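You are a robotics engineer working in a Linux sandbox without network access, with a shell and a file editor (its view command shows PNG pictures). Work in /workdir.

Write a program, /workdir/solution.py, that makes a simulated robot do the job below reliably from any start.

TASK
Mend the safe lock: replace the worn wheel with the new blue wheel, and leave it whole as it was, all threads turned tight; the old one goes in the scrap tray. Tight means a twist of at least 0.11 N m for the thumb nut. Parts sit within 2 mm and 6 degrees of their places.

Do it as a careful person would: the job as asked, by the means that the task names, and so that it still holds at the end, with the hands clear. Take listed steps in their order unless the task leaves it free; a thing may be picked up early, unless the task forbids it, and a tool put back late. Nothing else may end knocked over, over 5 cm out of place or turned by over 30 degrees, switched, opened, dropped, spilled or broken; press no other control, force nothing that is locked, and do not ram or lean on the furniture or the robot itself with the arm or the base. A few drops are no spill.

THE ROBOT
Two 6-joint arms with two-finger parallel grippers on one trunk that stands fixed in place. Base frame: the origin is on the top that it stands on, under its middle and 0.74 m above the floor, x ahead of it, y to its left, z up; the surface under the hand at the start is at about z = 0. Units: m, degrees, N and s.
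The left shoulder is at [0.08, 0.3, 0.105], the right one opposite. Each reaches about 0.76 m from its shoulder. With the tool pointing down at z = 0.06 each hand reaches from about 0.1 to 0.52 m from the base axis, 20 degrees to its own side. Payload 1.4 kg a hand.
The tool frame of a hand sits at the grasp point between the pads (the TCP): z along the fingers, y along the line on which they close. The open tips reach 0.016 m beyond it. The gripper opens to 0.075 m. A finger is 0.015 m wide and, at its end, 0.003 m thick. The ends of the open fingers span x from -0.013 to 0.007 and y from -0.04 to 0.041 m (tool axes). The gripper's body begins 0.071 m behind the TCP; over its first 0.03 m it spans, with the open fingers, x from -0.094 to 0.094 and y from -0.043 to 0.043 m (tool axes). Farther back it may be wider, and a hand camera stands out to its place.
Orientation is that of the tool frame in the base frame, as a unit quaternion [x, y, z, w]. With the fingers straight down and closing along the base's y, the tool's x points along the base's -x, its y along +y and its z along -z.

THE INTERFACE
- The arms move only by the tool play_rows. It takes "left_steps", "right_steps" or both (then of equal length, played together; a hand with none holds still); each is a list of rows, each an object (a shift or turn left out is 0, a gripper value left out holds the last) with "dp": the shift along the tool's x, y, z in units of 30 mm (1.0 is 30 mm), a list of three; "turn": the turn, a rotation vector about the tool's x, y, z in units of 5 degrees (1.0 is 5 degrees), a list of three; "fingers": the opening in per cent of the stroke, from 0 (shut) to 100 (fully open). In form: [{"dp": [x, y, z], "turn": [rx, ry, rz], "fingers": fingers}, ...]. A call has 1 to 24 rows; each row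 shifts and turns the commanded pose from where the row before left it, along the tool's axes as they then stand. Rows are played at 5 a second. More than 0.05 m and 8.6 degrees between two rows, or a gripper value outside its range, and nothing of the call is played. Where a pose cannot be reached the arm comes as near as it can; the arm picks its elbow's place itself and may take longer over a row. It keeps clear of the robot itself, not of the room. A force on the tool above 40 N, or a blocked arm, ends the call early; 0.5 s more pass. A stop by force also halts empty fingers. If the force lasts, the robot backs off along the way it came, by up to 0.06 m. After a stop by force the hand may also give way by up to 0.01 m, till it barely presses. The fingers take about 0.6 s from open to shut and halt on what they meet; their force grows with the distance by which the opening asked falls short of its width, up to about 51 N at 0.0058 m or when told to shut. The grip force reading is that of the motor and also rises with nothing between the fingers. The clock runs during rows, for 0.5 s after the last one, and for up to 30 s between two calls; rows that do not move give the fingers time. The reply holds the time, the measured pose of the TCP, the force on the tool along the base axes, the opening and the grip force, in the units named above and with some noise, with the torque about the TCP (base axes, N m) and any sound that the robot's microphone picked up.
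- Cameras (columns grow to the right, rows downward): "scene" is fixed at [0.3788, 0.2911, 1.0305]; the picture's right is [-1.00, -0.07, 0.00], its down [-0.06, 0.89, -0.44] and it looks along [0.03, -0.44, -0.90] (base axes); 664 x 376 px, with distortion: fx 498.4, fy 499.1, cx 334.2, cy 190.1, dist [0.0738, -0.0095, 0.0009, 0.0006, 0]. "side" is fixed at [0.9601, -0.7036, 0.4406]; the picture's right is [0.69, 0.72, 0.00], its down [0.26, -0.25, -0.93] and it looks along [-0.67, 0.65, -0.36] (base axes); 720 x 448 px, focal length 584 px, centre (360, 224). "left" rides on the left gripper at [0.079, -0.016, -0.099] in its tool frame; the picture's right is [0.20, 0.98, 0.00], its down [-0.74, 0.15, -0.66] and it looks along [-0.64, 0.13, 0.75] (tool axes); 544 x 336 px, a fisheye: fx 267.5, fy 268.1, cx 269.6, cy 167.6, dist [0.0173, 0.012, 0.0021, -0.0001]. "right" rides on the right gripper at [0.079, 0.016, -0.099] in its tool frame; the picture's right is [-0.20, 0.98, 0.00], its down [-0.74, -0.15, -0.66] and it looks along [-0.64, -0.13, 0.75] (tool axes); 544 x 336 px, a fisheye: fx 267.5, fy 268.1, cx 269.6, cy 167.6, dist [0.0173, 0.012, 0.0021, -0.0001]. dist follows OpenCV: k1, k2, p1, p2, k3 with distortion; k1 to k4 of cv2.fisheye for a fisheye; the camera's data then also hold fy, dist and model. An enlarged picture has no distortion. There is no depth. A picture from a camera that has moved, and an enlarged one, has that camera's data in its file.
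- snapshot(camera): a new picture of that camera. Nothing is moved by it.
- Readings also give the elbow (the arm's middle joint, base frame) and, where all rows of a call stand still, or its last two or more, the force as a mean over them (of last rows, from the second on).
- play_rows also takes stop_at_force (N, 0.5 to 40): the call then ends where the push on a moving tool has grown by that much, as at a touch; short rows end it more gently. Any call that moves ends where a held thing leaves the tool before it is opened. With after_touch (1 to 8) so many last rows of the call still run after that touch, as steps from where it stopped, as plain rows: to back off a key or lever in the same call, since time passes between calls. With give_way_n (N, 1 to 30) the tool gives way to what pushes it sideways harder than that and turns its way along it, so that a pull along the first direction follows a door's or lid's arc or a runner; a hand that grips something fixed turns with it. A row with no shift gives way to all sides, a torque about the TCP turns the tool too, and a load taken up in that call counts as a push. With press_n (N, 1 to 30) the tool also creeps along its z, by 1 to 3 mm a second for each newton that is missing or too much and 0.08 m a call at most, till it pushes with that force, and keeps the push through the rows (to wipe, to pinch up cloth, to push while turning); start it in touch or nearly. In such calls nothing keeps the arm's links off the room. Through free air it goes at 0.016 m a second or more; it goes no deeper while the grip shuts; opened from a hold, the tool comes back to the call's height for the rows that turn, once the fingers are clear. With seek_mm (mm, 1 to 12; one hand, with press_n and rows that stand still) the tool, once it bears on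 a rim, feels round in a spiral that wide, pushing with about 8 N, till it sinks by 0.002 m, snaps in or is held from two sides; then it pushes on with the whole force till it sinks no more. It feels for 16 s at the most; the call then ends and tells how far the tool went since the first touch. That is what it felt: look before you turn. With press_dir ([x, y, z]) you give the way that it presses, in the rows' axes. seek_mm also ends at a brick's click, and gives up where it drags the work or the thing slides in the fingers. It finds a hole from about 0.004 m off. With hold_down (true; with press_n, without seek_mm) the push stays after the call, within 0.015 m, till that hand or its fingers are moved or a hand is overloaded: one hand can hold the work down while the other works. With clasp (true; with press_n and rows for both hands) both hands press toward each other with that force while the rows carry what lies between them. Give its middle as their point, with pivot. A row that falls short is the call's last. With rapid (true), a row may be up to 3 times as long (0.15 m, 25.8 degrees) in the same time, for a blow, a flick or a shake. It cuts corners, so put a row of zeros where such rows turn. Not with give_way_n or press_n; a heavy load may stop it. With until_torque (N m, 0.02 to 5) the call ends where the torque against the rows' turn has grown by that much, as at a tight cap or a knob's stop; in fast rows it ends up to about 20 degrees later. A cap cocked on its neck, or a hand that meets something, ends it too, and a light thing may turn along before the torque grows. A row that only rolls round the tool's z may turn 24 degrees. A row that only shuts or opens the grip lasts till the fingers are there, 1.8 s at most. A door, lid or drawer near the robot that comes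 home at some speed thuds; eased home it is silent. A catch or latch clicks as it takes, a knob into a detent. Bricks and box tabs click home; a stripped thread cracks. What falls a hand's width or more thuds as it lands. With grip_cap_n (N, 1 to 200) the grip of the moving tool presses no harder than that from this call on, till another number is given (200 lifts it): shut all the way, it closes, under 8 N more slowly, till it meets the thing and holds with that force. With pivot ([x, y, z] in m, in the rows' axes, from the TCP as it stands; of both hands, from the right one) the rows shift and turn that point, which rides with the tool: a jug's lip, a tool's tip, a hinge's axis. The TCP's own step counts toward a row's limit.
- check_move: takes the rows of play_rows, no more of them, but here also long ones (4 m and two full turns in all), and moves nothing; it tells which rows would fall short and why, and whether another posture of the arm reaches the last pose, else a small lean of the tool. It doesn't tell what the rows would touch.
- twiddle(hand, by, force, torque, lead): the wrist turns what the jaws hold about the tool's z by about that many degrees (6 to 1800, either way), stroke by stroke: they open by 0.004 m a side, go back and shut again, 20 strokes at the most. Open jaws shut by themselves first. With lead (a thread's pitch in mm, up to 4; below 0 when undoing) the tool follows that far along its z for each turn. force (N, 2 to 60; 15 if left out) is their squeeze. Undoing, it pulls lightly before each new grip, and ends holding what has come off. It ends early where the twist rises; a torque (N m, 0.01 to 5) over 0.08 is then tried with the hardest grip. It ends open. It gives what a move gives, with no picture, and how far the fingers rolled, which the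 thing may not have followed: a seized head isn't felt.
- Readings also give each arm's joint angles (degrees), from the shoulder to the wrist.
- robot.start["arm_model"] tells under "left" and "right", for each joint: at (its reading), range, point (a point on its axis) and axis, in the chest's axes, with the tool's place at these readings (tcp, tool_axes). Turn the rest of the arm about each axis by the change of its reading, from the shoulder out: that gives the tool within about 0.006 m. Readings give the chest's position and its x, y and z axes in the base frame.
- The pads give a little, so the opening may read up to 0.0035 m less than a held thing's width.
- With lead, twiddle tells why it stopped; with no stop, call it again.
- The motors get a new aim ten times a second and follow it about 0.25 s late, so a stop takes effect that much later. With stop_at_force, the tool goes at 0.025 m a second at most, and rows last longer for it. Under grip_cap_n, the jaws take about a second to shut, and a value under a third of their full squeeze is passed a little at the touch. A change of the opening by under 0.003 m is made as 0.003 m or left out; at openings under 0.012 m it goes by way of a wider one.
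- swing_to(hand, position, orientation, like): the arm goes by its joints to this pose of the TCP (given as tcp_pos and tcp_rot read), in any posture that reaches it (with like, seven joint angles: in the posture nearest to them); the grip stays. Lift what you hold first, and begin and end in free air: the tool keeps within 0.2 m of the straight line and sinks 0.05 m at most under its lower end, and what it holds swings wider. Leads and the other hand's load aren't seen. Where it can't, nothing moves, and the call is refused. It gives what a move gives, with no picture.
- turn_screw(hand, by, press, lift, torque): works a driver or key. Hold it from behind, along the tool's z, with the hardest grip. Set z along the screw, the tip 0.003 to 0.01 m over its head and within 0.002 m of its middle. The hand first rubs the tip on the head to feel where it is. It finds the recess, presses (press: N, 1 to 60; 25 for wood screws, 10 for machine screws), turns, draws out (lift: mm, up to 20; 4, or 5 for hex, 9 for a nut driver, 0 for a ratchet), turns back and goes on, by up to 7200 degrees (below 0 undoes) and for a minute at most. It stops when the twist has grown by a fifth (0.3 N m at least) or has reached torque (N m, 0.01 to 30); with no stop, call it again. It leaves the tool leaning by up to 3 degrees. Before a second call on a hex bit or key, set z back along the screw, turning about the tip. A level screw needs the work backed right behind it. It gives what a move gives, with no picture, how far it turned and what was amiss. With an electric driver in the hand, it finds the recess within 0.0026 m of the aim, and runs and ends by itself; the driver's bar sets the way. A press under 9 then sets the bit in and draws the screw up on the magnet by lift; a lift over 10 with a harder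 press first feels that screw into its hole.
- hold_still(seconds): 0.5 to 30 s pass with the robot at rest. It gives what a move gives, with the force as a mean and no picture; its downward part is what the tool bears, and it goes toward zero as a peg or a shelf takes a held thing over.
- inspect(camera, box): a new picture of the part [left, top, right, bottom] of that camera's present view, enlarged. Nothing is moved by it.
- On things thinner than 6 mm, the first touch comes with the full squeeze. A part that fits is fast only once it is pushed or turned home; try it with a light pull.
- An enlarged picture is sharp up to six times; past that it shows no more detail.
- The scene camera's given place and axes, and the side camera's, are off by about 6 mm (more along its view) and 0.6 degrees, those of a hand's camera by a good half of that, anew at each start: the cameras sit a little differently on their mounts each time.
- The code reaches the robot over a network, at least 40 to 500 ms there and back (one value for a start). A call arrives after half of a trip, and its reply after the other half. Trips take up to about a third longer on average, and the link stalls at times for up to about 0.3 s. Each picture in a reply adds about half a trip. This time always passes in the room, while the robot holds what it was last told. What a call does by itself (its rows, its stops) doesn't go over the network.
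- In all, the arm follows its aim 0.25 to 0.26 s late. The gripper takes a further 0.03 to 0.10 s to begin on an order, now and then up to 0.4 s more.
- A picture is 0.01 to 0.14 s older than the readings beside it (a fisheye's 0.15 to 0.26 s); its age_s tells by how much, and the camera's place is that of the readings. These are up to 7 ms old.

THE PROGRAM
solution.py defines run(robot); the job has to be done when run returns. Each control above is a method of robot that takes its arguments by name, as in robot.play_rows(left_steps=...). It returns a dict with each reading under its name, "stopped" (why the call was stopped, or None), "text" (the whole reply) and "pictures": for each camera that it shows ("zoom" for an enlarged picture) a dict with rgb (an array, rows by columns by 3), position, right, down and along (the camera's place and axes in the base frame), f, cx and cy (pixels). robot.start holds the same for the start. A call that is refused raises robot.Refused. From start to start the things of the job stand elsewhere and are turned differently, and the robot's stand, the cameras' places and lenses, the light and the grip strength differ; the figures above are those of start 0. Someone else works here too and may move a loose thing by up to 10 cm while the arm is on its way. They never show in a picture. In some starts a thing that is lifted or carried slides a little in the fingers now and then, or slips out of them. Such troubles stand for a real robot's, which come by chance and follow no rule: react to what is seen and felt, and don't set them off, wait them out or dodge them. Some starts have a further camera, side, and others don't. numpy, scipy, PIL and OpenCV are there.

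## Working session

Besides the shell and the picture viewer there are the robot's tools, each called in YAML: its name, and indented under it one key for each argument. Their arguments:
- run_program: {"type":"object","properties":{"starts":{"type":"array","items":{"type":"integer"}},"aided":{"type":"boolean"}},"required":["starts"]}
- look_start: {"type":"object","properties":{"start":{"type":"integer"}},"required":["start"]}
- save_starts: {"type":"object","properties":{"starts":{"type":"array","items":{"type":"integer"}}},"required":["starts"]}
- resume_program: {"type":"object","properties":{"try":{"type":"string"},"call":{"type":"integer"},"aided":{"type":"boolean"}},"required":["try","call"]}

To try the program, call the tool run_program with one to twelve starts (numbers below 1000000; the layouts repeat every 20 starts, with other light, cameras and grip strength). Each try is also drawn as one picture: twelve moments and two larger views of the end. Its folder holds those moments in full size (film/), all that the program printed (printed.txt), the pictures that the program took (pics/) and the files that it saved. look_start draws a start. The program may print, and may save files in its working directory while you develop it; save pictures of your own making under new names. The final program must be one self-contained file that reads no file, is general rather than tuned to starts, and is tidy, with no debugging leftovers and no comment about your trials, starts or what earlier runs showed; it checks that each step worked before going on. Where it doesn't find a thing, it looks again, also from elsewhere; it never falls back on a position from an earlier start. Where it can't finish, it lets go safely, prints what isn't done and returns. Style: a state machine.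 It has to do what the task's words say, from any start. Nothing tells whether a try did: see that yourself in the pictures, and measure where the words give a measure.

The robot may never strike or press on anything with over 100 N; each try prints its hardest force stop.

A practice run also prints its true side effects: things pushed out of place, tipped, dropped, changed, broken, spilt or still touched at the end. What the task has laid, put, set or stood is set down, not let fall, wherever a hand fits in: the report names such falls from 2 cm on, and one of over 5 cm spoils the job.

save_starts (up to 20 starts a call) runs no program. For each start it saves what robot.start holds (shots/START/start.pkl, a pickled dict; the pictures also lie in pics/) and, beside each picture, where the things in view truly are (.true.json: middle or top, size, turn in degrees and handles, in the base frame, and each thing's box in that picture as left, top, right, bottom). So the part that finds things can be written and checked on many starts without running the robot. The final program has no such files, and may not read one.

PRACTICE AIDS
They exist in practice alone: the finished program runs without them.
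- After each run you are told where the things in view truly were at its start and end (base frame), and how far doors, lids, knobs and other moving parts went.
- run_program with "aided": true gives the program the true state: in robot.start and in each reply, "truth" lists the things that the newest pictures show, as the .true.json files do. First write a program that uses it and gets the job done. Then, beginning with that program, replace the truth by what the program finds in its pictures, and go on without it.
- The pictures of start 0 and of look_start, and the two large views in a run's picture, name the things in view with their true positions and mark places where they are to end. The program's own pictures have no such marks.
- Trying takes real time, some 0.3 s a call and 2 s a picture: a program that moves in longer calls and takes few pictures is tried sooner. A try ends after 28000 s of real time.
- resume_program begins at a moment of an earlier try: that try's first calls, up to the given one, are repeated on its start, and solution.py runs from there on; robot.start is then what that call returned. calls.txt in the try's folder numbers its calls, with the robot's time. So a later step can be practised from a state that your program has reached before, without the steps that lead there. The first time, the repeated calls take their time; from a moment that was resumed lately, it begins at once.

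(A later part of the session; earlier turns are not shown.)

```bash
cd /workdir; cat src/a_geometry.py src/b_vision.py
```

```text
import itertools
from collections import Counter, namedtuple

import cv2
import numpy as np
from scipy.spatial import ConvexHull
from scipy.spatial.transform import Rotation

MM = 0.001
DEG = np.pi / 180
UP = np.array([0.0, 0.0, 1.0])
FINGERS_DOWN = np.diag([-1.0, 1.0, -1.0])
TIP = 16.2 * MM


class Trouble(Exception):
    """A step did not work out; the text says what is amiss."""


# ---------------------------------------------------------------- geometry

def turn(vector):
    return Rotation.from_rotvec(vector).as_matrix()


def turn_vector(matrix):
    return Rotation.from_matrix(matrix[:3, :3]).as_rotvec()


def frame(position=(0, 0, 0), axes=None):
    pose = np.eye(4)
    pose[:3, 3] = position
    if axes is not None:
        pose[:3, :3] = axes
    return pose


def upright(position, yaw=0.0):
    return frame(position, turn(UP * yaw))


def shifted(pose, shift):
    return frame(shift) @ pose


def inverse(pose):
    return frame(-pose[:3, :3].T @ pose[:3, 3], pose[:3, :3].T)


def carry(pose, points):
    return np.asarray(points) @ pose[:3, :3].T + pose[:3, 3]


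def difference(goal, pose):
    """Shift and turn, in the outer axes, that take pose to goal."""
    return np.r_[goal[:3, 3] - pose[:3, 3], turn_vector(goal[:3, :3] @ pose[:3, :3].T)]


def nudged(pose, step):
    return frame(pose[:3, 3] + step[:3], turn(step[3:]) @ pose[:3, :3])


def yaw_of(pose):
    return np.arctan2(pose[1, 0], pose[0, 0])


def tilt_of(pose):
    return np.arccos(min(1.0, abs(pose[2, 2])))


def wrapped(angle, period=2 * np.pi):
    return (angle + period / 2) % period - period / 2


def length(vector):
    return np.linalg.norm(vector, axis=-1)


def unit(vector):
    return vector / (length(vector)[..., None] + 1e-12)


def heading(tool):
    """The way that the hand camera looks, seen from above."""
    return np.arctan2(-tool[0, 1], tool[1, 1])


def tool_at(tips, yaw, lean=0.0):
    """The tool's pose with the fingertips' middle at this point, leaning about the line on which they close."""
    axes = turn(UP * yaw) @ turn((0, -lean, 0)) @ FINGERS_DOWN
    return frame(tips - axes[:, 2] * TIP, axes)

# ---------------------------------------------------------------- shapes

# How a material differs from its surroundings, as weights on relative red, green and blue.
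GREEN = (-2.6, 2.0, 0.6)
BRASS = (1.3, 0.3, -1.4)
GOLD = (1.0, 0.6, -1.0)
BLUE = (-1.2, 0.0, 1.2)
RED = (1.6, -1.6, 0.0)
BRIGHT = (0.2, 0.2, 0.5)
DARK = (-0.2, -0.7, 0.0)
LIT = (0.4, 0.4, 0.0)
ANY = (0.0, 0.0, 0.0)


class Prism:
    """An upright convex body, or with no height a flat mark, and the edges that it shows."""

    def __init__(self, outline, normals, heights, tint, crease=None, foot=True):
        self.outline, self.normals = outline, normals
        self.low, self.high = heights
        self.tint, self.crease, self.foot = tint, crease, foot
        every = max(1, len(outline) // 24)
        sides = np.unique(np.c_[normals, (normals * outline).sum(1)][::every].round(6), axis=0)
        lids = [[0, 0, 1, self.high], [0, 0, -1, -self.low]]
        self.walls = np.r_[np.insert(sides, 2, 0, axis=1), lids] if self.high > self.low else None

    def edges(self, eye):
        facing = ((eye[:2] - self.outline) * self.normals).sum(1) > 0
        normals = np.c_[self.normals, np.zeros(len(facing))]
        tangents = np.cross(UP, normals)
        found = []
        for level, up in (self.high, 1), (self.low, -1):
            rim = np.c_[self.outline, np.full(len(facing), level)]
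            if self.high == self.low:
                return [(rim, tangents, -normals, self.tint)]
            if (eye[2] - level) * up > 0:
                found += [(rim[side], tangents[side], -normals[side], tint)
                          for side, tint in ((~facing, self.tint), (facing, self.crease))]
            elif self.foot or up > 0:
                found.append((rim[facing], tangents[facing], -up * UP, self.tint))
        levels = np.arange(self.low + 1.2 * MM, self.high - 0.8 * MM, 2 * MM)
        for i in np.flatnonzero(facing != np.roll(facing, 1)):
            pair = self.normals[[i - 1, i]]
            corner = np.linalg.solve(pair, (pair * self.outline[[i - 1, i]]).sum(1))
            found.append((np.c_[np.tile(corner, (len(levels), 1)), levels], UP,
                          -normals[i] - normals[i - 1], self.tint))
        return found


def disc(x, y, radius, heights, tint, **options):
    """A cylinder; all measures in mm."""
    angles = np.linspace(0, 2 * np.pi, 24 * int(np.clip(radius / 4, 1, 3)), endpoint=False)
    normals = np.c_[np.cos(angles), np.sin(angles)]
    return Prism((normals * radius + (x, y)) * MM, normals, np.multiply(heights, MM), tint, **options)


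def block(x, y, half, heights, tint, rounding=0, **options):
    """A box with the given half length and half width; all measures in mm."""
    outline, normals = [], []
    for nx, ny in (1, 0), (0, 1), (-1, 0), (0, -1):
        reach = half[abs(nx)] - max(2, rounding)
        for along in np.linspace(-reach, reach, int(reach / 1.5) + 2):
            outline.append((x + nx * half[0] - ny * along, y + ny * half[1] + nx * along))
            normals.append((nx, ny))
        centre = np.subtract(outline[-1], (nx * rounding, ny * rounding))
        for angle in np.arctan2(ny, nx) + np.arange(15, 90 if rounding else 0, 15) * DEG:
            normals.append((np.cos(angle), np.sin(angle)))
            outline.append(centre + np.multiply(normals[-1], rounding))
    return Prism(np.array(outline) * MM, np.array(normals, float), np.multiply(heights, MM), tint, **options)


class Wedge:
    """A convex body given by its corners; it only blocks the sight."""

    def __init__(self, corners):
        self.walls = np.unique(ConvexHull(np.multiply(corners, MM)).equations.round(6), axis=0) * (1, 1, 1, -1)

    def edges(self, eye):
        return []


class Line:
    """A straight edge that shows from where the camera sits; measures in mm."""

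    walls = None

    def __init__(self, start, end, inward, count, tint):
        self.row = np.linspace(start, end, count) * MM, unit(np.subtract(end, start)), np.array(inward), tint

    def edges(self, eye):
        return [self.row]


def opposite(tint):
    return tuple(-weight for weight in tint)


def strength(change, tints):
    """How well a relative change of colour agrees with a tint."""
    return np.where(tints.any(-1), (change * tints).sum(-1), 0.7 * length(change))


def hidden(points, eye, walls, margin):
    """Which of the points lie behind the convex body with these walls; it never hides what lies on it."""
    gap = walls[:, 3] + np.where(walls[:, 2] > 0.99, -abs(margin), margin) - points @ walls[:, :3].T
    rate = (eye - points) @ walls[:, :3].T
    hit = gap / np.where(abs(rate) < 1e-9, 1e-9, rate)
    enter = np.where(rate <= -1e-9, hit, 0).max(1)
    leave = np.where(rate > -1e-9, hit, 1).min(1)
    return np.maximum(enter, 0) < leave


class Shape:
    """Prisms, each with its place in the shape's own frame."""

    def __init__(self, *prisms):
        self.pieces = [(np.eye(4), prism) for prism in prisms]

    def joined(self, *placed):
        """This shape together with others, each given with its place."""
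        whole = Shape()
        whole.pieces = self.pieces + [(place @ at, prism) for other, place in placed for at, prism in other.pieces]
        return whole

    def rims(self):
        """Points round the ends of its bodies."""
        return np.vstack([carry(at, np.insert(prism.outline, 2, level, axis=1))
                          for at, prism in self.pieces for level in (prism.low, prism.high)])

    def hides(self, points, eye, margin):
        covered = np.zeros(len(points), bool)
        for at, prism in self.pieces:
            if prism.walls is not None:
                back = inverse(at)
                covered |= hidden(carry(back, points), carry(back, eye), prism.walls, margin)
        return covered

    def gap(self, points):
        """About how near the nearest of the points comes; below 0 if it is inside."""
        gaps = [(carry(inverse(at), points) @ prism.walls[:, :3].T - prism.walls[:, 3]).max(1).min()
                for at, prism in self.pieces if prism.walls is not None]
        return min(gaps)

    def edges(self, eye):
        rows = []
        for at, prism in self.pieces:
            for points, tangents, inward, tint in prism.edges(carry(inverse(at), eye)):
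                if tint and len(points):
                    columns = carry(at, points), tangents @ at[:3, :3].T, inward @ at[:3, :3].T, tint
                    rows.append(np.hstack([np.broadcast_to(column, points.shape) for column in columns]))
        rows = np.vstack(rows)
        return rows[~self.hides(rows[:, :3], eye, -0.25 * MM)]


# ---------------------------------------------------------------- pictures

Match = namedtuple("Match", "pose share count")


class View:
    """An undistorted picture, where it was taken from, and what blocks its sight."""

    def __init__(self, picture, pose, blockers=()):
        self.image = picture["rgb"].astype(np.float32)
        self.f = picture["f"]
        self.centre = np.array([picture["cx"], picture["cy"]]) - 0.5
        self.size = np.array(self.image.shape[1::-1])
        self.pose, self.blockers = pose, blockers

    def project(self, points):
        local = carry(inverse(self.pose), points)
        return local[..., :2] / np.maximum(local[..., 2:], 1e-3) * self.f + self.centre

    def inside(self, pixels, border=3):
        return ((pixels > border) & (pixels < self.size - 1 - border)).all(-1)

    def blocked(self, points, margin=1.2 * MM):
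        covered = np.zeros(len(points), bool)
        for shape, pose in self.blockers:
            back = inverse(pose)
            covered |= shape.hides(carry(back, points), carry(back, self.pose[:3, 3]), margin)
        return covered

    def pixels_per_metre(self, pose):
        return self.f / max(carry(inverse(self.pose), pose[:3, 3])[2], 0.05)

    def sample(self, pixels):
        pixels = pixels.astype(np.float32)
        return cv2.remap(self.image, pixels[..., 0], pixels[..., 1], cv2.INTER_LINEAR, borderMode=cv2.BORDER_REPLICATE)

    def outline(self, shape, pose, clipped=True):
        """The shape's edges in sight: points, their pixels, normals into the shape, and tints."""
        rows = shape.edges(carry(inverse(pose), self.pose[:3, 3]))
        points = carry(pose, rows[:, :3])
        pixels = self.project(points)
        along, inward = (self.project(points + 1e-4 * rows[:, k:k + 3] @ pose[:3, :3].T) - pixels for k in (3, 6))
        normals = unit(along)[:, ::-1] * (1, -1)
        normals *= np.where((normals * inward).sum(1) < 0, -1, 1)[:, None]
        keep = self.inside(pixels) & ~self.blocked(points) if clipped else slice(None)
        return rows[keep, :3], pixels[keep], normals[keep], rows[keep, 9:]

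    def steps(self, pixels, normals, tints, reach):
        """How far along each normal the best colour step lies, and how strong it is."""
        offsets = np.arange(-reach - 4, reach + 4.01, 0.5)
        line = pixels[:, None] + offsets[None, :, None] * normals[:, None]
        across = (normals[:, ::-1] * (1, -1))[:, None]
        profile = sum(self.sample(line + k * across) for k in (-1.2, 0, 1.2)) / 3
        taps = np.arange(-3, 3.01, 0.5)
        kernel = taps * np.exp(-taps ** 2 / 2)
        windows = np.lib.stride_tricks.sliding_window_view(profile, len(taps), axis=1)
        change = windows @ (kernel / kernel[taps > 0].sum())
        offsets = offsets[6:-6]
        tinted = strength(change / (windows.mean(-1) + 8), tints[:, None])
        crisp = length(change)
        peak = (crisp[:, 1:-1] >= crisp[:, :-2]) & (crisp[:, 1:-1] > crisp[:, 2:])
        merit = np.clip(tinted[:, 1:-1], 0, 0.45) * np.exp(-(offsets[1:-1] / reach) ** 2) * peak
        rows, best = np.arange(len(pixels)), merit.argmax(1) + 1
        before, at, after = (crisp[rows, best + k] for k in (-1, 0, 1))
        fine = 0.25 * (before - after) / np.minimum(before - 2 * at + after, -1e-6)
        return offsets[best] + np.clip(fine, -0.25, 0.25), tinted[rows, best] * (merit.max(1) > 0)

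    def hits(self, shape, pose):
        """For each of the shape's edge points in sight, whether the picture has an edge there."""
        _, pixels, normals, tints = self.outline(shape, pose)
        if not len(pixels):
            return np.zeros(0, bool)
        miss, clearness = self.steps(pixels, normals, tints, 3)
        return (abs(miss) < 2) & (clearness > 0.1)


def camera_pose(picture):
    axes = np.array([picture[name] for name in ("right", "down", "along")], float).T
    return frame(picture["position"], Rotation.from_matrix(axes).as_matrix())


def fit(shape, guess, view, slack, reach=4 * MM):
    """Move the shape till its edges lie on the picture's edges.

    slack holds how far the guess may be off along and about its own axes, in mm and degrees.
    """
    trust = np.diag(1 / (np.array(slack) * np.repeat([MM, DEG], 3)) ** 2)
    pose, moves = guess, [nudged(np.eye(4), step) for step in np.eye(6) * 1e-5]
    for narrowing in 1, 1, 0.6, 0.35, 0.2, 0.1, 0.1:
        points, pixels, normals, tints = view.outline(shape, pose)
        if not len(points):
            return Match(guess, 0.0, 0)
        scale = view.pixels_per_metre(pose)
        span = max(2.0, round(reach * narrowing * scale))
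        miss, clearness = view.steps(pixels, normals, tints, span)
        slope = np.stack([((view.project(carry(pose @ move, points)) - pixels) * normals).sum(1)
                          for move in moves], 1) / 1e-5
        weight, limit = np.clip((clearness - 0.05) / 0.12, 0, 1), max(0.6, span / 4)
        drift = inverse(guess) @ pose
        drift = np.r_[drift[:3, 3], turn_vector(drift)]
        step = np.zeros(6)
        for softening in 4, 2, 1, 1, 1:
            robust = weight / (1 + ((miss - slope @ step) / (limit * softening)) ** 2) ** 2 / (limit + 0.4) ** 2
            normal = slope.T @ (slope * robust[:, None]) + trust
            step = np.linalg.solve(normal, slope.T @ (robust * miss) - trust @ drift)
        pose = pose @ nudged(np.eye(4), step)
    count = int(((abs(miss - slope @ step) < max(1.3, 0.3 * MM * scale)) & (weight > 0.3)).sum())
    return Match(pose, count / len(miss), count)


def best_of(matches):
    return max(matches, key=lambda match: match.count * match.share)


def scan(shape, guess, view, span, step, yaws=(0.0,), best=1):
    """Slide the shape over its level round the guess; gives the poses that match the picture best."""
    blur = max(1.0, 0.7 * step * view.pixels_per_metre(guess))
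    tones = cv2.GaussianBlur(np.log(view.image + 8), (0, 0), blur)
    gradient = np.stack(np.gradient(tones, axis=(1, 0)), -1) * blur * 2.5
    ticks = np.arange(-span, span + step / 2, step)
    shifts = np.array([(x, y, 0) for x in ticks for y in ticks])
    scores = []
    for yaw in yaws:
        pose = guess @ upright((0, 0, 0), yaw)
        points, _, normals, tints = view.outline(shape, pose, clipped=False)
        chosen = np.unique(np.linspace(0, len(points) - 1, 140).astype(int))
        pixels = view.project(carry(pose, points[chosen])[None] + shifts[:, None])
        column, row = np.moveaxis(np.clip(pixels.round().astype(int), 0, view.size - 1), -1, 0)
        response = strength(np.einsum("gnca,na->gnc", gradient[row, column], normals[chosen]), tints[chosen])
        scores.append((np.clip(response / 0.25, -0.5, 1) * view.inside(pixels)).mean(1))
    scores, poses = np.array(scores), []
    for _ in range(best):
        i, j = np.unravel_index(scores.argmax(), scores.shape)
        poses.append(shifted(guess @ upright((0, 0, 0), yaws[i]), shifts[j]))
        scores[:, length(shifts - shifts[j]) < 4 * step] = -1
    return poses


def level_grid(centre, span, step, height):
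    ticks = np.arange(-span, span + step / 2, step)
    return np.stack(np.broadcast_arrays(centre[0] + ticks[:, None], centre[1] + ticks, height), -1)


def patches(view, tint, radius, centre, span):
    """Places round the centre, on its level, where a patch of this tint and size stands out; the clearest first."""
    points = level_grid(centre, span, radius / 4, centre[2])
    pixels = view.project(points)
    tones = np.log(view.sample(pixels) + 8)
    change = cv2.GaussianBlur(tones, (0, 0), 2.5) - cv2.GaussianBlur(tones, (0, 0), 8)
    score = strength(change, np.array(tint)) * view.inside(pixels)
    peaks = (score == cv2.dilate(score, np.ones((13, 13)))) & (score > 0.02)
    return points[peaks][np.argsort(-score[peaks])]


def notch_turn(view, pose, part):
    """How far the part is turned from the pose, going by the notch in its rim; 0 if that does not stand out."""
    width, depth, angle = part.notch
    floor, across = part.radius - depth, np.array([-3, -1, 1, 3]) * 0.4 * MM
    deep, wide = np.linspace(floor + 0.6 * MM, part.radius - 0.9 * MM, 7), np.linspace(-0.37, 0.37, 7) * width
    rows = [[(r, side * width / 2 + out, part.height) for r in deep] for side in (-1, 1) for out in across]
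    rows += [[(floor + out, y, part.height) for y in wide] for out in across]
    turns = np.arange(-180, 180, 0.5) * DEG
    points = carry(pose, np.einsum("aij,nj->ani", turn(UP * (turns[:, None] + angle)), np.reshape(rows, (-1, 3))))
    tones = np.log(view.sample(view.project(points)) + 8).reshape(len(turns), 3, 4, 7, 3)
    jumps = length(np.diff(tones - 0.6 * tones.mean(-1, keepdims=True), axis=2))
    sides = np.sqrt(np.clip(jumps[:, :, 1] - (jumps[:, :, 0] + jumps[:, :, 2]) / 4, 0, 0.3).mean(2))
    seen = ~view.blocked(points.reshape(-1, 3), 0.5 * MM).reshape(len(turns), -1).any(1)
    scores = sum(np.roll(sides.prod(1) * seen, k) for k in (-1, 0, 1))
    best = turns[scores.argmax()]
    return best * (scores.max() > 2.5 * scores[abs(wrapped(turns - best)) > 30 * DEG].max() + 0.003)
```

```bash
cd /workdir; cat src/c_models.py src/d_arm.py
```

```text
# ---------------------------------------------------------------- the things of the job

class Thing:
    """Something on the bench. Its frame lies at its foot; measures are given in mm.

    patch: the tint and radius of a patch on its top that gives it away from afar.
    period: the turn in degrees after which it looks the same; 0 for a round thing.
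    """

    notch = None

    def __init__(self, name, shape, size, patch, period=0):
        self.name, self.shape, self.period = name, shape, period * DEG
        self.length, self.width, self.height = np.multiply(size, MM)
        self.tint, self.patch = patch[0], patch[1] * MM
        self.radius = np.hypot(self.length, self.width) / 2 if period else self.width / 2

    def distance(self, pose, points):
        """How far the points are from its footprint, seen from above."""
        local = carry(inverse(pose), points)[..., :2]
        if not self.period:
            return length(local) - self.radius
        return length(np.maximum(abs(local) - (self.length / 2, self.width / 2), 0))

    def yaws(self, step, any_turn):
        """The turns at which to try its outline in a scan with that step."""
        sway = self.period / 2 if any_turn else min(self.period, 12 * DEG)
        return np.linspace(-sway, sway, 2 * int(sway * self.radius / (3 * step)) + 1)

    def cage(self, pose, room):
        """Corners of a box that holds it with room to spare."""
        x, y = self.length / 2 + room, self.width / 2 + room
        return carry(pose, list(itertools.product((-x, x), (-y, y), (0, self.height))))


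class Part(Thing):
    """A loose part of the lock.

    hold: how far over its foot the fingertips take it; seat: its place in the lock;
    entry: the height of its foot at which its hole meets the post or stud;
    notch: the width and depth of the notch in its rim, and the angle in degrees at which it lies.
    """

    def __init__(self, name, shape, size, patch, hold, seat, entry, notch=None, period=0):
        super().__init__(name, shape, size, patch, period)
        self.hold, self.entry, self.seat = hold * MM, entry * MM, frame(np.multiply(seat, MM))
        self.notch = None if notch is None else np.multiply(notch, (MM, MM, DEG))


def mark(x, y, radius, height, tint):
    return disc(x, y, radius, (height, height), tint)


def wheel(name, body, face, patch, level, notch_angle):
    shape = Shape(disc(0, 0, 23, (0.1, 7), body), mark(0, 0, 15, 7, face), mark(0, 0, 6.4, 7, ANY))
    return Part(name, shape, (46, 46, 7), patch, hold=1.5, seat=(0, 0, level), entry=48, notch=(6, 4, notch_angle))


class FallenNut(Part):
    """A thumb nut that has come to rest some other way up.

    rest: the nut's pose in this frame; grasps: those from which the hand can tip it toward upright.
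    """

    def __init__(self, name, rest, size, hold, period, grasps):
        super().__init__(name, Shape().joined((NUT_SHAPE, rest)), size, (BRASS, 12), hold, (0, 0, 0), 65, None, period)
        self.axis, self.grasps = rest[:3, 2], grasps


NUT_SHAPE = Shape(disc(0, 0, 12.5, (4.2, 12.7), ANY, crease=ANY), disc(0, 0, 6.4, (0, 4.2), ANY, crease=ANY),
                  mark(0, 0, 2.85, 12.7, ANY), mark(0, 0, 2.85, 0, ANY))
NUTS = [Part(name, NUT_SHAPE, (25, 25, 12.7), (BRASS, 12), hold=4, seat=(x, 0, 52), entry=65)
        for name, x in (("outer thumb nut", -42), ("bolt-side thumb nut", 42))]
FALLEN_NUTS = [
    FallenNut("thumb nut on its head", frame(UP * 12.7 * MM, turn((0, np.pi, 0))), (25, 25, 12.7), 1.2, 0,
              [inverse(upright((0, 0, 0), yaw * DEG) @ tool_at(np.array([-3, 0, 4.3]) * MM, 0, -34 * DEG))
               for yaw in range(0, 360, 20)]),
    FallenNut("thumb nut on its rim", frame(np.array([-8.45, 0, 12.5]) * MM, turn((0, np.pi / 2, 0))), (17, 25, 25), 8, 360,
              [inverse(tool_at(UP * 8 * MM, 0, lean * DEG)) for lean in (-15, 0)])]
HOOD = Part("hood", Shape(block(0, 0, (53.9, 28.9), (0, 43.85), DARK, foot=False),
                          mark(0, 0, 7, 44.3, BRASS), mark(0, 0, 4.9, 44.3, opposite(BRASS))),
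            (108, 58, 44), (DARK, 40), hold=20, seat=(0, 0, 8), entry=24, period=180)
CAM = Part("drive cam", Shape(disc(0, 0, 16.9, (0.5, 7.8), ANY, crease=ANY), mark(0, 0, 6.4, 7.8, ANY)),
           (34, 34, 7.8), (ANY, 17), hold=2.2, seat=(0, 0, 40), entry=48, notch=(8, 4, 0))
SPACER = Part("spacer", Shape(disc(0, 0, 13, (0, 4), ANY), mark(0, 0, 6.4, 4, ANY)),
              (26, 26, 4), (ANY, 13), hold=0.5, seat=(0, 0, 28.9), entry=48)
RED_WHEEL = wheel("red wheel", GOLD, RED, (RED, 12), 32.9, 220)
WORN_WHEEL = wheel("worn wheel", ANY, ANY, (DARK, 23), 21.6, 140)
NEW_WHEEL = wheel("blue wheel", GOLD, BLUE, (BLUE, 9), 21.6, 140)

BOLT = block(51.7, 0, (20.2, 11.8), (8, 16), BRASS, foot=False)
SCREWS = [mark(x, y, 4.45, 9.3, BRIGHT) for x in (84, -84) for y in (-37, 37)]
BASE = Thing("lock", Shape(block(0, 0, (94.85, 47.75), (0, 7.8), GREEN), *SCREWS, BOLT,
                           disc(0, 0, 23, (10.4, 17.3), BRASS), mark(0, 0, 15, 17.3, GREEN),
                           disc(0, 0, 13, (17.5, 21.5), ANY),
                           disc(0, 0, 6, (21.5, 46.4), ANY, foot=False), disc(0, 0, 5, (46.4, 48), None),
                           *(disc(x, 0, 2.5, (8, 52), None) for x in (-42, 42)),
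                           *(disc(x, 0, 2.5, (52, 63.5), BRIGHT, foot=False) for x in (-42, 42))),
             (190, 96, 65), (BRASS, 12), period=360)
CLOSED_LOCK = Thing("lock", BASE.shape.joined(*((part.shape, part.seat) for part in (HOOD, *NUTS))),
                    (190, 96, 65), (BRASS, 12), period=180)
TRAY = Thing("scrap tray", Shape(block(0, 0, (69.3, 54.3), (0, 30), RED, rounding=12)),
             (140, 110, 30), (RED, 50), period=180)
STAND = Thing("stand", Shape(disc(0, 0, 42, (0, 12), None)), (84, 84, 12), (ANY, 30))
TRAY_FLOOR = 4 * MM
POST_TOP = 48 * MM


def forms_of(thing):
    """The thing itself, then the other ways in which it can lie."""
    if thing in FALLEN_NUTS:
        return [thing, NUTS[0]] + [form for form in FALLEN_NUTS if form is not thing]
    return [thing] + FALLEN_NUTS * (thing in NUTS)


# ---------------------------------------------------------------- the arm

FULL_OPENING = 75 * MM
TURNING_JOINTS = [0, 1, 3, 4, 5, 6]
ELBOW, LEAST_BEND = 2, 28 * DEG
RUN_UP = np.array([0.45, -0.8, -1.0, 1.2, 1.0, 1.0]) * DEG
HAND_CORNERS = np.array([(x, y, z) for x in (-94, 94) for y, z in ((-43, -71), (43, -71), (-90, -220), (90, -220))])
HAND_BODY = Shape(Wedge(HAND_CORNERS))


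def finger_bodies(opening, sweep=0.0):
    """The room that the fingers take up, also while they open further by sweep."""
    sections = (16.2, -5.5, 2.6), (-11, -40, 7.5), (-52, -95, 25)
    return Shape(*(Wedge([(x, side * (opening / 2 / MM + y), z) for z, back, thick in pair
                          for x in (7, back) for y in (0, thick + sweep / 2 / MM)])
                   for side in (-1, 1) for pair in (sections[:2], sections[1:])))


def finger_outlines(opening):
    lines = (((4.5, 0, 16.24), (-3.5, 0, 16.24), (0, 1, 0), 12), ((-6.7, 0, 14.3), (-21.9, 0.11, -2.84), (0, 1, 0), 24),
             ((6.37, 3.26, 13), (6.37, 6.66, -7), (0, -1, 0), 30), ((6.4, 1.2, 16), (6.4, 2, 16), (0, 0, -1), 4))
    out = np.array([0, opening / 2 / MM, 0])
    return Shape(*(Line((out + start) * mirror, (out + end) * mirror, np.multiply(inward, mirror), count, opposite(LIT))
                   for mirror in ((1, 1, 1), (1, -1, 1)) for start, end, inward, count in lines))


def row_between(start, goal):
    step = inverse(start) @ goal
    return {"dp": (step[:3, 3] / 0.03).tolist(), "turn": (turn_vector(step) / (5 * DEG)).tolist()}


def box_round(points, camera, lens):
    """The part of a camera's present view that holds these points."""
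    local = carry(inverse(camera), points)
    radius = length(local[:, :2])[:, None] + 1e-9
    if lens.get("model") == "fisheye":
        angle = np.arctan2(radius, local[:, 2:])
        spread = angle * (1 + lens["dist"][0] * angle ** 2 + lens["dist"][1] * angle ** 4)
    else:
        spread = radius / np.maximum(local[:, 2:], 0.01)
        spread *= 1 + lens.get("dist", [0])[0] * np.minimum(spread, 1) ** 2
    pixels = local[:, :2] / radius * spread * lens["f"] + (lens["cx"], lens["cy"])
    size = np.array(lens["rgb"].shape[1::-1])
    low, high = np.clip(pixels.min(0), 0, size), np.clip(pixels.max(0), 0, size)
    half = np.maximum(high - low, size / 4) / 2
    middle = np.clip((low + high) / 2, half, size - half)
    return [int(edge) for edge in np.r_[middle - half, middle + half]]


class SceneCamera:
    def __init__(self, robot):
        self.robot, self.lens = robot, robot.start["pictures"]["scene"]

    def look(self, points):
        """An enlarged picture of these points, and the camera's pose."""
        box = box_round(points, camera_pose(self.lens), self.lens)
        picture = self.robot.inspect(camera="scene", box=box)["pictures"]["zoom"]
        return picture, camera_pose(picture)


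class Arm:
    """One arm with its hand camera. Poses are true ones: what the pictures have taught is applied to the readings."""

    def __init__(self, robot, side):
        self.robot, self.side, self.reply = robot, side, robot.start
        model, chest = robot.start["arm_model"][side], np.array(robot.start["chest position"])
        self.rest = np.array(model["at"])[TURNING_JOINTS] * DEG
        self.limits = np.array(model["range"])[TURNING_JOINTS] * DEG + np.array([1, -1]) * DEG
        self.limits[ELBOW, 0] = LEAST_BEND
        self.pivots = np.array(model["point"])[TURNING_JOINTS] + chest
        self.axes = unit(np.array(model["axis"])[TURNING_JOINTS])
        self.tool = frame(model["tcp"] + chest, Rotation.from_matrix(np.array(model["tool_axes"]).T).as_matrix())
        self.lens = robot.start["pictures"][side]
        self.read_mount = self.mount = inverse(self.reading()) @ camera_pose(self.lens)
        self.offsets, self.residue = np.zeros(9), np.zeros(6)
        self.doubt = np.diag(np.r_[np.array([0.8, 0.8, 0.8, 2.5, 2.5, 2]) * DEG, np.array([15, 15, 4]) * MM] ** 2)
        self.drag, self.droop = np.array([0.25, 0.45, 0.4, 0.55, 0.6, 0.45]) * DEG, np.zeros(6)
        self.lose_aim()

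    # -- readings and kinematics

    def reading(self):
        return frame(self.reply[self.side + "_tcp_pos"], Rotation.from_quat(self.reply[self.side + "_tcp_rot"]).as_matrix())

    def angles(self):
        return np.array(self.reply[self.side + "_joint angles"])[TURNING_JOINTS] * DEG

    def opening(self):
        return self.reply[self.side + "_gripper_width"]

    def twist(self):
        return self.reply[self.side + "_moment"][2]

    def chain(self, angles):
        """The tool's pose as it would be read at these joint angles, and how each joint moves it."""
        pose, pivots, axes = np.eye(4), [], []
        for pivot, axis, swing in zip(self.pivots, self.axes, turn(self.axes * (angles - self.rest)[:, None])):
            pivots.append(carry(pose, pivot))
            axes.append(pose[:3, :3] @ axis)
            pose = pose @ frame(pivot - swing @ pivot, swing)
        pose = pose @ self.tool
        return pose, np.c_[np.cross(axes, pose[:3, 3] - np.array(pivots)), axes].T

    def error_basis(self, angles):
        return np.c_[self.chain(angles)[1], np.eye(6)[:, :3]]

    def corrected(self, reading, angles):
        return nudged(reading, self.error_basis(angles) @ self.offsets + self.residue)

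    def pose(self):
        return self.corrected(self.reading(), self.angles())

    def learn(self, believed, true):
        """Take in that the tool, believed to be at one pose, was seen to be at another."""
        basis = self.error_basis(self.angles())
        surprise = difference(true, believed) + self.residue
        noise = np.diag(np.repeat([1.0 * MM, 0.25 * DEG], 3) ** 2)
        gain = self.doubt @ basis.T @ np.linalg.inv(basis @ self.doubt @ basis.T + noise)
        self.offsets = self.offsets + gain @ surprise
        self.doubt = self.doubt - gain @ basis @ self.doubt
        self.residue = surprise - basis @ gain @ surprise
        self.goal = self.corrected(self.chain(self.posture)[0], self.posture)

    def reach(self, points):
        return length(points[..., :2] - self.pivots[0, :2])

    def bearing(self, point):
        away = point[:2] - self.pivots[0, :2]
        return np.arctan2(away[1], away[0])

    def roll(self, pose):
        return wrapped(heading(pose) - self.bearing(pose[:3, 3]))

    def solve(self, goal, seed=None):
        """Joint angles that bring the tool to the goal; out of reach, the tool leans before it falls short."""
        if seed is None:
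            seed = np.array([self.bearing(goal[:3, 3]), 25 * DEG, 80 * DEG, 75 * DEG, 90 * DEG, self.roll(goal)])
            seed[[0, 5]] *= np.sign(self.axes[[0, 5], 2])
        angles, weights = np.clip(seed, *self.limits.T), np.repeat([1, 0.02], 3)
        for _ in range(60):
            pose, slopes = self.chain(angles)
            miss = difference(goal, nudged(pose, np.c_[slopes, np.eye(6)[:, :3]] @ self.offsets + self.residue))
            free = np.ones(6, bool)
            for _ in range(2):
                weighted = slopes * weights[:, None] * free
                step = np.linalg.solve(weighted.T @ weighted + 1e-6 * np.eye(6), weighted.T @ (miss * weights))
                free &= abs(np.clip(angles + step, *self.limits.T) - angles) > 1e-9
            angles = np.clip(angles + step * min(1, 0.25 / (abs(step).max() + 1e-9)), *self.limits.T)
            if abs(step).max() < 1e-4:
                break
        return angles, miss

    def margin(self, goal):
        """The least room, as an angle, that any joint has left at the goal; below 0 if it is out of reach."""
        angles, miss = self.solve(goal)
        short = length(miss[:3]) / 0.05 + length(miss[3:])
        return -short if short > 0.1 * DEG else abs(angles[:, None] - self.limits).min()

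    def fouls_robot(self, goal):
        """Whether the robot's own body is in the way of the goal, or nearly so."""
        nearer = shifted(goal, -unit(goal[:3, 3] * (1, 1, 0)) * 6 * MM)
        aims = [self.aim] + [self.chain(self.solve(pose)[0])[0] for pose in (shifted(goal, UP * 0.06), nearer)]
        answer = self.robot.check_move(**{self.side + "_steps": list(map(row_between, aims, aims[1:]))})
        return "body" in answer["text"]

    # -- motion

    def play(self, aims, opening=None, **options):
        """Command the tool through these poses, one a row."""
        for first in range(0, len(aims), 24):
            rows = []
            for aim in aims[first:first + 24]:
                rows.append(row_between(self.aim, aim))
                if opening is not None:
                    rows[-1]["fingers"] = float(np.clip(opening / FULL_OPENING * 100, 0, 100))
                self.aim = aim
            self.reply = self.robot.play_rows(**{self.side + "_steps": rows}, **options)
            self.check_aim()

    def check_aim(self):
        """A call that was stopped, or that ran out of reach, has left the command elsewhere than meant."""
        stopped, miss = self.reply["stopped"], length(difference(self.aim, self.reading())[:3])
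        if stopped or miss > 30 * MM or any("out of reach" in name for name in self.reply):
            self.lose_aim()
            if stopped or miss > 10 * MM:
                raise Trouble(f"the arm ended {miss / MM:.0f} mm from its aim: {stopped or 'it could not follow'}")

    def lose_aim(self):
        """After a call that left the command somewhere unknown, go on from where the tool is."""
        self.aim, self.goal, self.aim_known = self.reading(), self.pose(), False
        self.posture, self.running = self.angles(), np.zeros(6)

    def regain_aim(self):
        """In free air, set the command outright to where the tool is."""
        self.lose_aim()
        try:
            self.reply = self.robot.swing_to(hand=self.side, position=self.aim[:3, 3].tolist(),
                                             orientation=Rotation.from_matrix(self.aim[:3, :3]).as_quat().tolist(),
                                             like=self.reply[self.side + "_joint angles"])
            self.aim_known = True
        except self.robot.Refused:
            pass

    def route(self, start, goal, stride, swing):
        """Poses along an arc round the shoulder; the tool turns the way round that the wrist can go."""
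        sweep = wrapped(self.bearing(goal[:3, 3]) - self.bearing(start[:3, 3]))
        spin = self.roll(goal) - self.roll(start) + sweep
        lean = turn_vector(turn(-UP * spin) @ goal[:3, :3] @ start[:3, :3].T)
        first, last = start[:3, 3] - self.pivots[0], turn(-UP * sweep) @ (goal[:3, 3] - self.pivots[0])
        count = int(max(length(goal[:3, 3] - start[:3, 3]) / stride, np.hypot(spin, length(lean)) / swing)) + 1
        return [frame(self.pivots[0] + turn(UP * sweep * share) @ (first + (last - first) * share),
                      turn(UP * spin * share) @ turn(lean * share) @ start[:3, :3])
                for share in np.arange(1, count + 1) / count]

    def follow(self, postures, **options):
        """Run through joint postures, leading each joint by what its friction holds it back."""
        aims = [self.aim]
        for angles in postures:
            self.running = np.clip(self.running + (angles - self.posture) / (0.15 * DEG), -1, 1)
            self.posture = angles
            led = self.chain(np.clip(angles + self.running * self.drag + self.droop, *self.limits.T))[0]
            last, step = aims[-1], difference(led, aims[-1])
            size = max(length(step[:3]) / (48 * MM), length(step[3:]) / (8.5 * DEG))
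            count = int(size / (3 if options.get("rapid") else 1)) + 1
            aims += [nudged(last, step * (k + 1) / count) for k in range(count)]
        self.play(aims[1:], **options)

    def move(self, *goals, stride=25 * MM, swing=6.5 * DEG, **options):
        """Go through the goals, by this much of a shift and a turn in a row."""
        postures = [self.posture]
        for goal in goals:
            for pose in self.route(self.goal, goal, stride, swing):
                postures.append(self.solve(pose, postures[-1])[0])
            self.goal = goal
        self.follow(postures[1:], **options)

    def shift(self, vector, stride=4 * MM, **options):
        self.move(shifted(self.goal, vector), stride=stride, **options)

    def relax(self):
        """Take the push off whatever the tool touches."""
        self.goal = self.pose()
        self.posture, self.running = self.solve(self.goal, self.posture)[0], np.zeros(6)
        self.follow([self.posture])

    def grip(self, opening, **options):
        self.play([self.aim], opening, **options)

    def joint_miss(self):
        """How far each joint is short of the posture that it was sent to."""
        wanted, slopes = self.chain(self.posture)
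        return np.linalg.lstsq(slopes, difference(wanted, self.reading()), rcond=1e-2)[0]

    def ease_to(self, goal, run_up=RUN_UP):
        """Come down on the goal with every joint running one way, so that its friction acts alike each time."""
        if not self.aim_known:
            self.regain_aim()
        angles, self.goal = self.solve(goal, self.posture)[0], goal
        self.follow([angles + run_up * share for share in (1, 1, 0.66, 0.33, 0, 0)])

    def find_friction(self):
        """Approach the present pose from two sides to learn how far the joints trail and droop."""
        goal, misses = self.goal, []
        for way in (-1, 1) * 2:
            self.ease_to(goal, 1.6 * way * RUN_UP)
            misses.append(self.joint_miss())
        trail = (misses[0] + misses[2] - misses[1] - misses[3]) / 4 * np.sign(RUN_UP)
        self.drag = np.clip(self.drag + trail, 0.1 * DEG, 1.5 * DEG)
        self.droop = np.clip(self.droop + np.mean(misses, 0), -2 * DEG, 2 * DEG)

    def settle(self, goal, across=0.8 * MM, along=1.0 * MM, tries=6):
        """Ease to the goal, in free air, till the readings show the tool there; tells whether it came near."""
        for attempt in range(tries):
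            self.ease_to(goal)
            lag = self.joint_miss()
            if abs(lag).max() > 2.5 * DEG:
                self.lose_aim()
            else:
                self.droop = np.clip(self.droop + 0.4 * lag, -2 * DEG, 2 * DEG)
            miss = difference(self.pose(), goal) / (1 + 0.15 * attempt)
            if length(miss[:2]) < across and abs(miss[2]) < along:
                break
        return length(miss[:3]) < 3 * MM

    # -- sight

    def look(self, points):
        """An enlarged picture of these points from the hand camera, and that camera's pose."""
        box = box_round(points, self.pose() @ self.mount, self.lens)
        picture = self.robot.inspect(camera=self.side, box=box)["pictures"]["zoom"]
        return picture, self.corrected(camera_pose(picture) @ inverse(self.read_mount), self.angles()) @ self.mount

    def find_mount(self):
        """How the camera sits on the hand, going by the open fingertips, and what share of their outline was seen."""
        self.reply = self.robot.hold_still(seconds=0.5)
        corners = [(x, y * 52 * MM, z) for x, z in ((10 * MM, 25 * MM), (-15 * MM, -5 * MM)) for y in (-1, 1)]
        box = box_round(np.array(corners), self.mount, self.lens)
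        picture = self.robot.inspect(camera=self.side, box=box)["pictures"]["zoom"]
        self.read_mount = inverse(self.reading()) @ camera_pose(picture)
        view, tips = View(picture, self.read_mount), finger_outlines(self.opening())
        guess = scan(tips, np.eye(4), view, 14 * MM, 0.8 * MM)[0]
        match = fit(tips, guess, view, (4, 4, 4, 0.15, 0.15, 0.15), 2.5 * MM)
        return inverse(match.pose) @ self.read_mount, match.share
```

```bash
cd /workdir; cat src/e_bench.py
```

```text
# ---------------------------------------------------------------- what lies where

GOOD_SHARE = 0.6
LEVEL = 4 * DEG
SEARCH_SPAN = 0.13
GRID_STEP = 5 * MM
GRID = level_grid((0, 0), 0.45, GRID_STEP, 0.0)


class Bench:
    """What is known of the things on the bench, and the ways of seeing them."""

    def __init__(self, robot):
        self.scene, self.arm = SceneCamera(robot), None
        self.places, self.seated = {}, set()
        self.held = self.in_hand = None
        self.once_bare = False

    def seat(self, part):
        return self.places[BASE] @ part.seat

    def held_pose(self):
        return self.arm.pose() @ self.in_hand

    def view(self, eye, points, subjects=()):
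        picture, camera = eye.look(points)
        blockers = [(thing.shape, pose) for thing, pose in self.places.items()
                    if thing not in subjects and thing not in (STAND, TRAY)]
        if eye is self.arm:
            tool = camera @ inverse(eye.mount)
            blockers.append((finger_bodies(eye.opening()), tool))
            if self.held and self.held not in subjects:
                blockers.append((self.held.shape, tool @ self.in_hand))
        return View(picture, camera, blockers)

    def sight_tool(self, room=10 * MM):
        """Where the tool is believed to be, and where it truly is, going by the lock, which is screwed down."""
        lock = self.places[BASE]
        shape = BASE.shape.joined(*((part.shape, inverse(lock) @ pose)
                                    for part, pose in self.places.items() if part in self.seated))
        view = self.view(self.arm, BASE.cage(lock, room), self.seated | {BASE})
        tool, in_sight = view.pose @ inverse(self.arm.mount), len(view.outline(shape, lock)[0])
        if in_sight < 25 and self.held is HOOD:
            return tool, tool
        slack = (10, 10, 10, 3, 3, 3) if in_sight > 150 else (1.5, 1.5, 1.5, 0.3, 0.3, 0.4)
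        match = fit(shape, lock, view, slack)
        if match.share < 0.8 and in_sight > 150:
            guesses = scan(shape, lock, view, room + 15 * MM, 2.5 * MM, np.arange(-6, 7, 3) * DEG, best=3)
            rough = [fit(shape, guess, view, slack, 7 * MM).pose for guess in guesses]
            match = best_of([match] + [fit(shape, pose, view, slack) for pose in rough])
        if match.share < GOOD_SHARE:
            raise Trouble("the hand camera does not make out the lock")
        return tool, lock @ inverse(match.pose) @ tool

    def see_lock(self, room=10 * MM):
        self.arm.learn(*self.sight_tool(room))

    def see_held(self):
        """Learn how the held part sits between the fingers."""
        part = self.held
        view = self.view(self.arm, part.cage(self.held_pose(), 8 * MM), [part])
        tool, shape = view.pose @ inverse(self.arm.mount), Shape().joined((part.shape, self.in_hand))
        match = fit(shape, tool, view, (3, 1, 2, 0.7, 2, 0.5), 3 * MM)
        if match.share < 0.8:
            pad = frame((0, 0, TIP - 4 * MM))
            for pivot, slide in itertools.product((0, -8, 8, -16, 16), (0, 3)):
                guess = tool @ pad @ frame((0, 0, slide * MM), turn((0, pivot * DEG, 0))) @ inverse(pad)
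                other = fit(shape, guess, view, (4, 1, 4, 0.7, 6, 0.5), 4 * MM)
                match = other if other.count > 1.1 * match.count else match
        if match.share < 0.5:
            raise Trouble(f"the {part.name} does not sit in the fingers as it should")
        spin = 0.0 if part.notch is None else notch_turn(view, match.pose @ self.in_hand, part)
        self.in_hand = inverse(tool) @ match.pose @ self.in_hand @ upright((0, 0, 0), spin)
        if abs(spin) > 10 * DEG:
            raise Trouble(f"the notch of the {part.name} lies elsewhere than thought")

    def match(self, thing, guess, view, eye, span, any_turn):
        """The best fit of the thing's outline within span of the guess."""
        step = max(span / 16, thing.radius / 35, 0.6 * MM)

        def best_near(start, sway):
            slack = (5, 5, 4 if eye is self.arm else 10, sway, sway, 5 if thing.period else 0.01)
            poses = scan(thing.shape, start, view, span, step, thing.yaws(step, any_turn), best=2)
            poses += [pose @ upright((0, 0, 0), np.pi) for pose in poses if thing.period > np.pi]
            poses += [fit(thing.shape, pose, view, (15, 15, 12, 1.5, 1.5, 5), 16 * MM).pose for pose in poses if thing is TRAY]
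            return best_of(fit(thing.shape, pose, view, slack, 2 * MM + step) for pose in poses)

        level = best_near(upright(guess[:3, 3], yaw_of(guess)), 0.7)
        aslant = best_near(guess, 4) if tilt_of(guess) > LEVEL else level
        return aslant if aslant.share > level.share + 0.08 else level

    def recognise(self, thing, guess, eye, span, any_turn=False, least=GOOD_SHARE):
        """Look for the thing within span of the guess, and note its place if it is there."""
        view = self.view(eye, thing.cage(guess, span + any_turn * (thing.radius - thing.width / 2)), [thing])
        pose, share, count = match = self.match(thing, guess, view, eye, span, any_turn)
        if share < least or count < 0.35 * len(view.outline(thing.shape, pose, clipped=False)[0]):
            return False
        rivals = (self.match(form, guess, view, eye, span + 5 * MM, True) for form in forms_of(thing)[1:] if eye is self.arm)
        if best_of([match, *rivals]) is not match:
            return False
        if eye is not self.arm:
            sight = pose[:3, 3] - view.pose[:3, 3]
            pose = shifted(pose, sight * (guess[2, 3] - pose[2, 3]) / sight[2])
        elif thing.notch is not None:
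            pose = pose @ upright((0, 0, 0), notch_turn(view, pose, thing))
        self.places[thing] = pose if tilt_of(pose) > LEVEL and eye is self.arm else upright(pose[:3, 3], yaw_of(pose))
        return True

    def orient_lock(self, lock, eye):
        """The lock's pose with its x toward the bolt, or None if the picture does not tell which end that is."""
        view, votes = self.view(eye, CLOSED_LOCK.cage(lock, 10 * MM)), 0
        lock = fit(CLOSED_LOCK.shape, lock, view, (10, 10, 10, 1, 1, 2)).pose
        view.blockers = [(HOOD.shape, lock @ HOOD.seat)] + [(nut.shape, lock @ nut.seat) for nut in NUTS]
        ends = {1: lock, -1: lock @ upright((0, 0, 0), np.pi)}
        for way, pose in ends.items():
            bolt, screws = view.hits(Shape(BOLT), pose), view.hits(Shape(*SCREWS[:2]), pose)
            if len(bolt) >= 6 and bolt.mean() > 0.5:
                votes += way
            elif len(bolt) >= 6 and bolt.mean() < 0.25 and screws.sum() > 0.6 * len(screws):
                votes -= way
        return ends.get(np.sign(votes))

    def see(self, thing, span=10 * MM):
        return self.recognise(thing, self.places[thing], self.arm, span)

    def search(self, thing, eye, centre, span):
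        """Look over the whole bench round the centre, then closely at the likeliest patches."""
        view = self.view(eye, level_grid(centre, span, span / 2, 0.0).reshape(-1, 3))
        found = patches(view, thing.tint, thing.patch, centre + UP * thing.height, span)
        yaw = yaw_of(self.places.get(BASE, np.eye(4)))
        return any(self.recognise(thing, upright(point - UP * thing.height, yaw), eye, 0.55 * thing.radius, True)
                   for point in found[:4])

    def behind_lock(self, points):
        """How far the points lie from the lock's middle line toward the leaflet, which stands behind it."""
        return carry(inverse(self.places[BASE]), points)[..., 1]

    def may_lie(self, thing, foot):
        """Whether the thing can have come to rest there."""
        on_post = thing is not HOOD and length(foot[:2] - self.places[BASE][:2, 3]) < 8 * MM
        lowest, highest = WORN_WHEEL.seat[2, 3] - 2 * MM if on_post else -8 * MM, 20 * MM
        for other, pose in self.places.items():
            if other is not thing and isinstance(other, Part) and length((foot - pose[:3, 3]) * (1, 1, 2)) < 8 * MM:
                return False
            if other not in (thing, TRAY, *self.seated) and other.distance(pose, foot) <= 0:
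                lowest = lowest if thing is NEW_WHEEL and other is STAND else max(lowest, pose[2, 3] + 4 * MM)
                highest = max(highest, pose[2, 3] + other.height + 4 * MM)
        return lowest < foot[2] < highest and (thing is TRAY or self.behind_lock(foot) < 70 * MM)

    def guesses(self, thing, view, middle, yaw, span, count):
        """The likeliest forms and poses of the thing on the level of the middle, within span of it."""
        step = max(2 * MM, thing.radius / 14)
        poses = scan(thing.shape, upright(middle, yaw), view, span, step, thing.yaws(step, True), 4 * count)
        found = [(thing, pose) for pose in poses if self.may_lie(thing, pose[:3, 3])][:count]
        for form in forms_of(thing)[1:]:
            feet = patches(view, form.tint, form.patch, middle + UP * form.hold, span) - UP * form.hold
            for foot in [foot for foot in feet if self.may_lie(form, foot)][:count // 2]:
                found.append((form, scan(form.shape, upright(foot), view, 6 * step, step, form.yaws(step / 2, True))[0]))
        return found

    def look_round(self, thing, eye, pose):
        """Look round that pose for a thing that was moved or has dropped; gives the form in which it lies."""
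        centre, yaw, near = pose[:3, 3], yaw_of(pose), eye is self.arm
        view = self.view(eye, level_grid(centre, SEARCH_SPAN, SEARCH_SPAN / 2, 0.0).reshape(-1, 3))
        guesses = self.guesses(thing, view, centre + UP * 2 * MM, yaw, SEARCH_SPAN, 6)
        for base, level in (STAND, 12), (BASE, 8), (BASE, 21), (BASE, 36), (BASE, 52):
            middle = self.places[base][:3, 3] + UP * level * MM
            if near and thing is not TRAY and length(centre - middle) < SEARCH_SPAN + base.radius:
                guesses += self.guesses(thing, view, middle, yaw, base.length / 2, 2)
        aslant = [turn(UP * k * 60 * DEG) @ (25 * DEG, 0, 0) for k in range(6)]
        for forms, leans, sway in [(forms_of(thing), [np.zeros(3)], 0.7)] + [([thing], aslant, 15)] * near:
            candidates = []
            for form, guess in (one for one in guesses if one[0] in forms):
                slack = (8, 8, 4, sway, sway, 8 if form.period else 0.01)
                rough = best_of(fit(form.shape, guess @ frame(axes=turn(lean)), view, slack, 5 * MM) for lean in leans)
                pose, share, count = fit(form.shape, rough.pose, view, slack, 3 * MM)
                facing = unit(view.pose[:3, 3] - pose[:3, 3]) @ pose[:3, 2]
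                if share > 0.5 and count > 30 and facing > 0.45 and self.may_lie(form, pose[:3, 3]):
                    candidates.append((count * share, form, pose))
            for _, form, pose in sorted(candidates, key=lambda one: -one[0])[:2 + len(forms)]:
                if self.recognise(form, pose, eye, 5 * MM, least=GOOD_SHARE if form in FALLEN_NUTS else 0.75):
                    if self.may_lie(form, self.places[form][:3, 3]):
                        return form
                    del self.places[form]
        return None

    def work_area(self):
        """The grid's points, and which of them lie in front of the lock and in easy reach."""
        points = carry(self.places[BASE], GRID)
        return points, (GRID[..., 1] < 5 * MM) & (length(points) > 0.15) & (abs(self.arm.reach(points) - 0.32) < 0.115)

    def see_bare(self):
        """Which points of the grid have the bench's own colour just now."""
        points, area = self.work_area()
        view = self.view(self.scene, points[area])
        pixels = view.project(points)
        tones = cv2.GaussianBlur(np.log(view.sample(pixels) + 8), (0, 0), 1)
        tones -= np.median(tones[area & view.inside(pixels)], axis=0)
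        light = tones.mean(-1)
        bare = view.inside(pixels) & (length(tones - light[..., None]) < 0.11) & (light > -0.6) & (light < 0.3)
        self.once_bare = self.once_bare | bare
        return bare

    def free_spots(self, part, avoid=()):
        """Bare places for the part, the handiest first; all lie between things that stand on the bench."""
        points, usable = self.work_area()
        standing = [self.arm.pivots[0], self.arm.pivots[0] * (1, -1, 1)]
        for thing in BASE, TRAY, STAND:
            standing.extend(thing.cage(self.places[thing], 0))
        standing = carry(inverse(self.places[BASE]), standing)
        usable &= ((GRID >= standing.min(0)) & (GRID <= standing.max(0)))[..., :2].all(-1)
        room_now, room_once = (cv2.distanceTransform(mask.astype(np.uint8), cv2.DIST_L2, 5) * GRID_STEP
                               for mask in (self.see_bare(), self.once_bare))
        usable &= room_once > part.radius
        for thing, pose in self.places.items():
            usable &= thing.distance(pose, points) > part.radius + 20 * MM
        cost = length(GRID) + 0.3 * (room_now < part.radius)
        given = list(avoid)
        for point in points[usable][np.argsort(cost[usable])]:
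            if all(length(point - other) > 18 * MM for other in given):
                given.append(point)
                yield point
```

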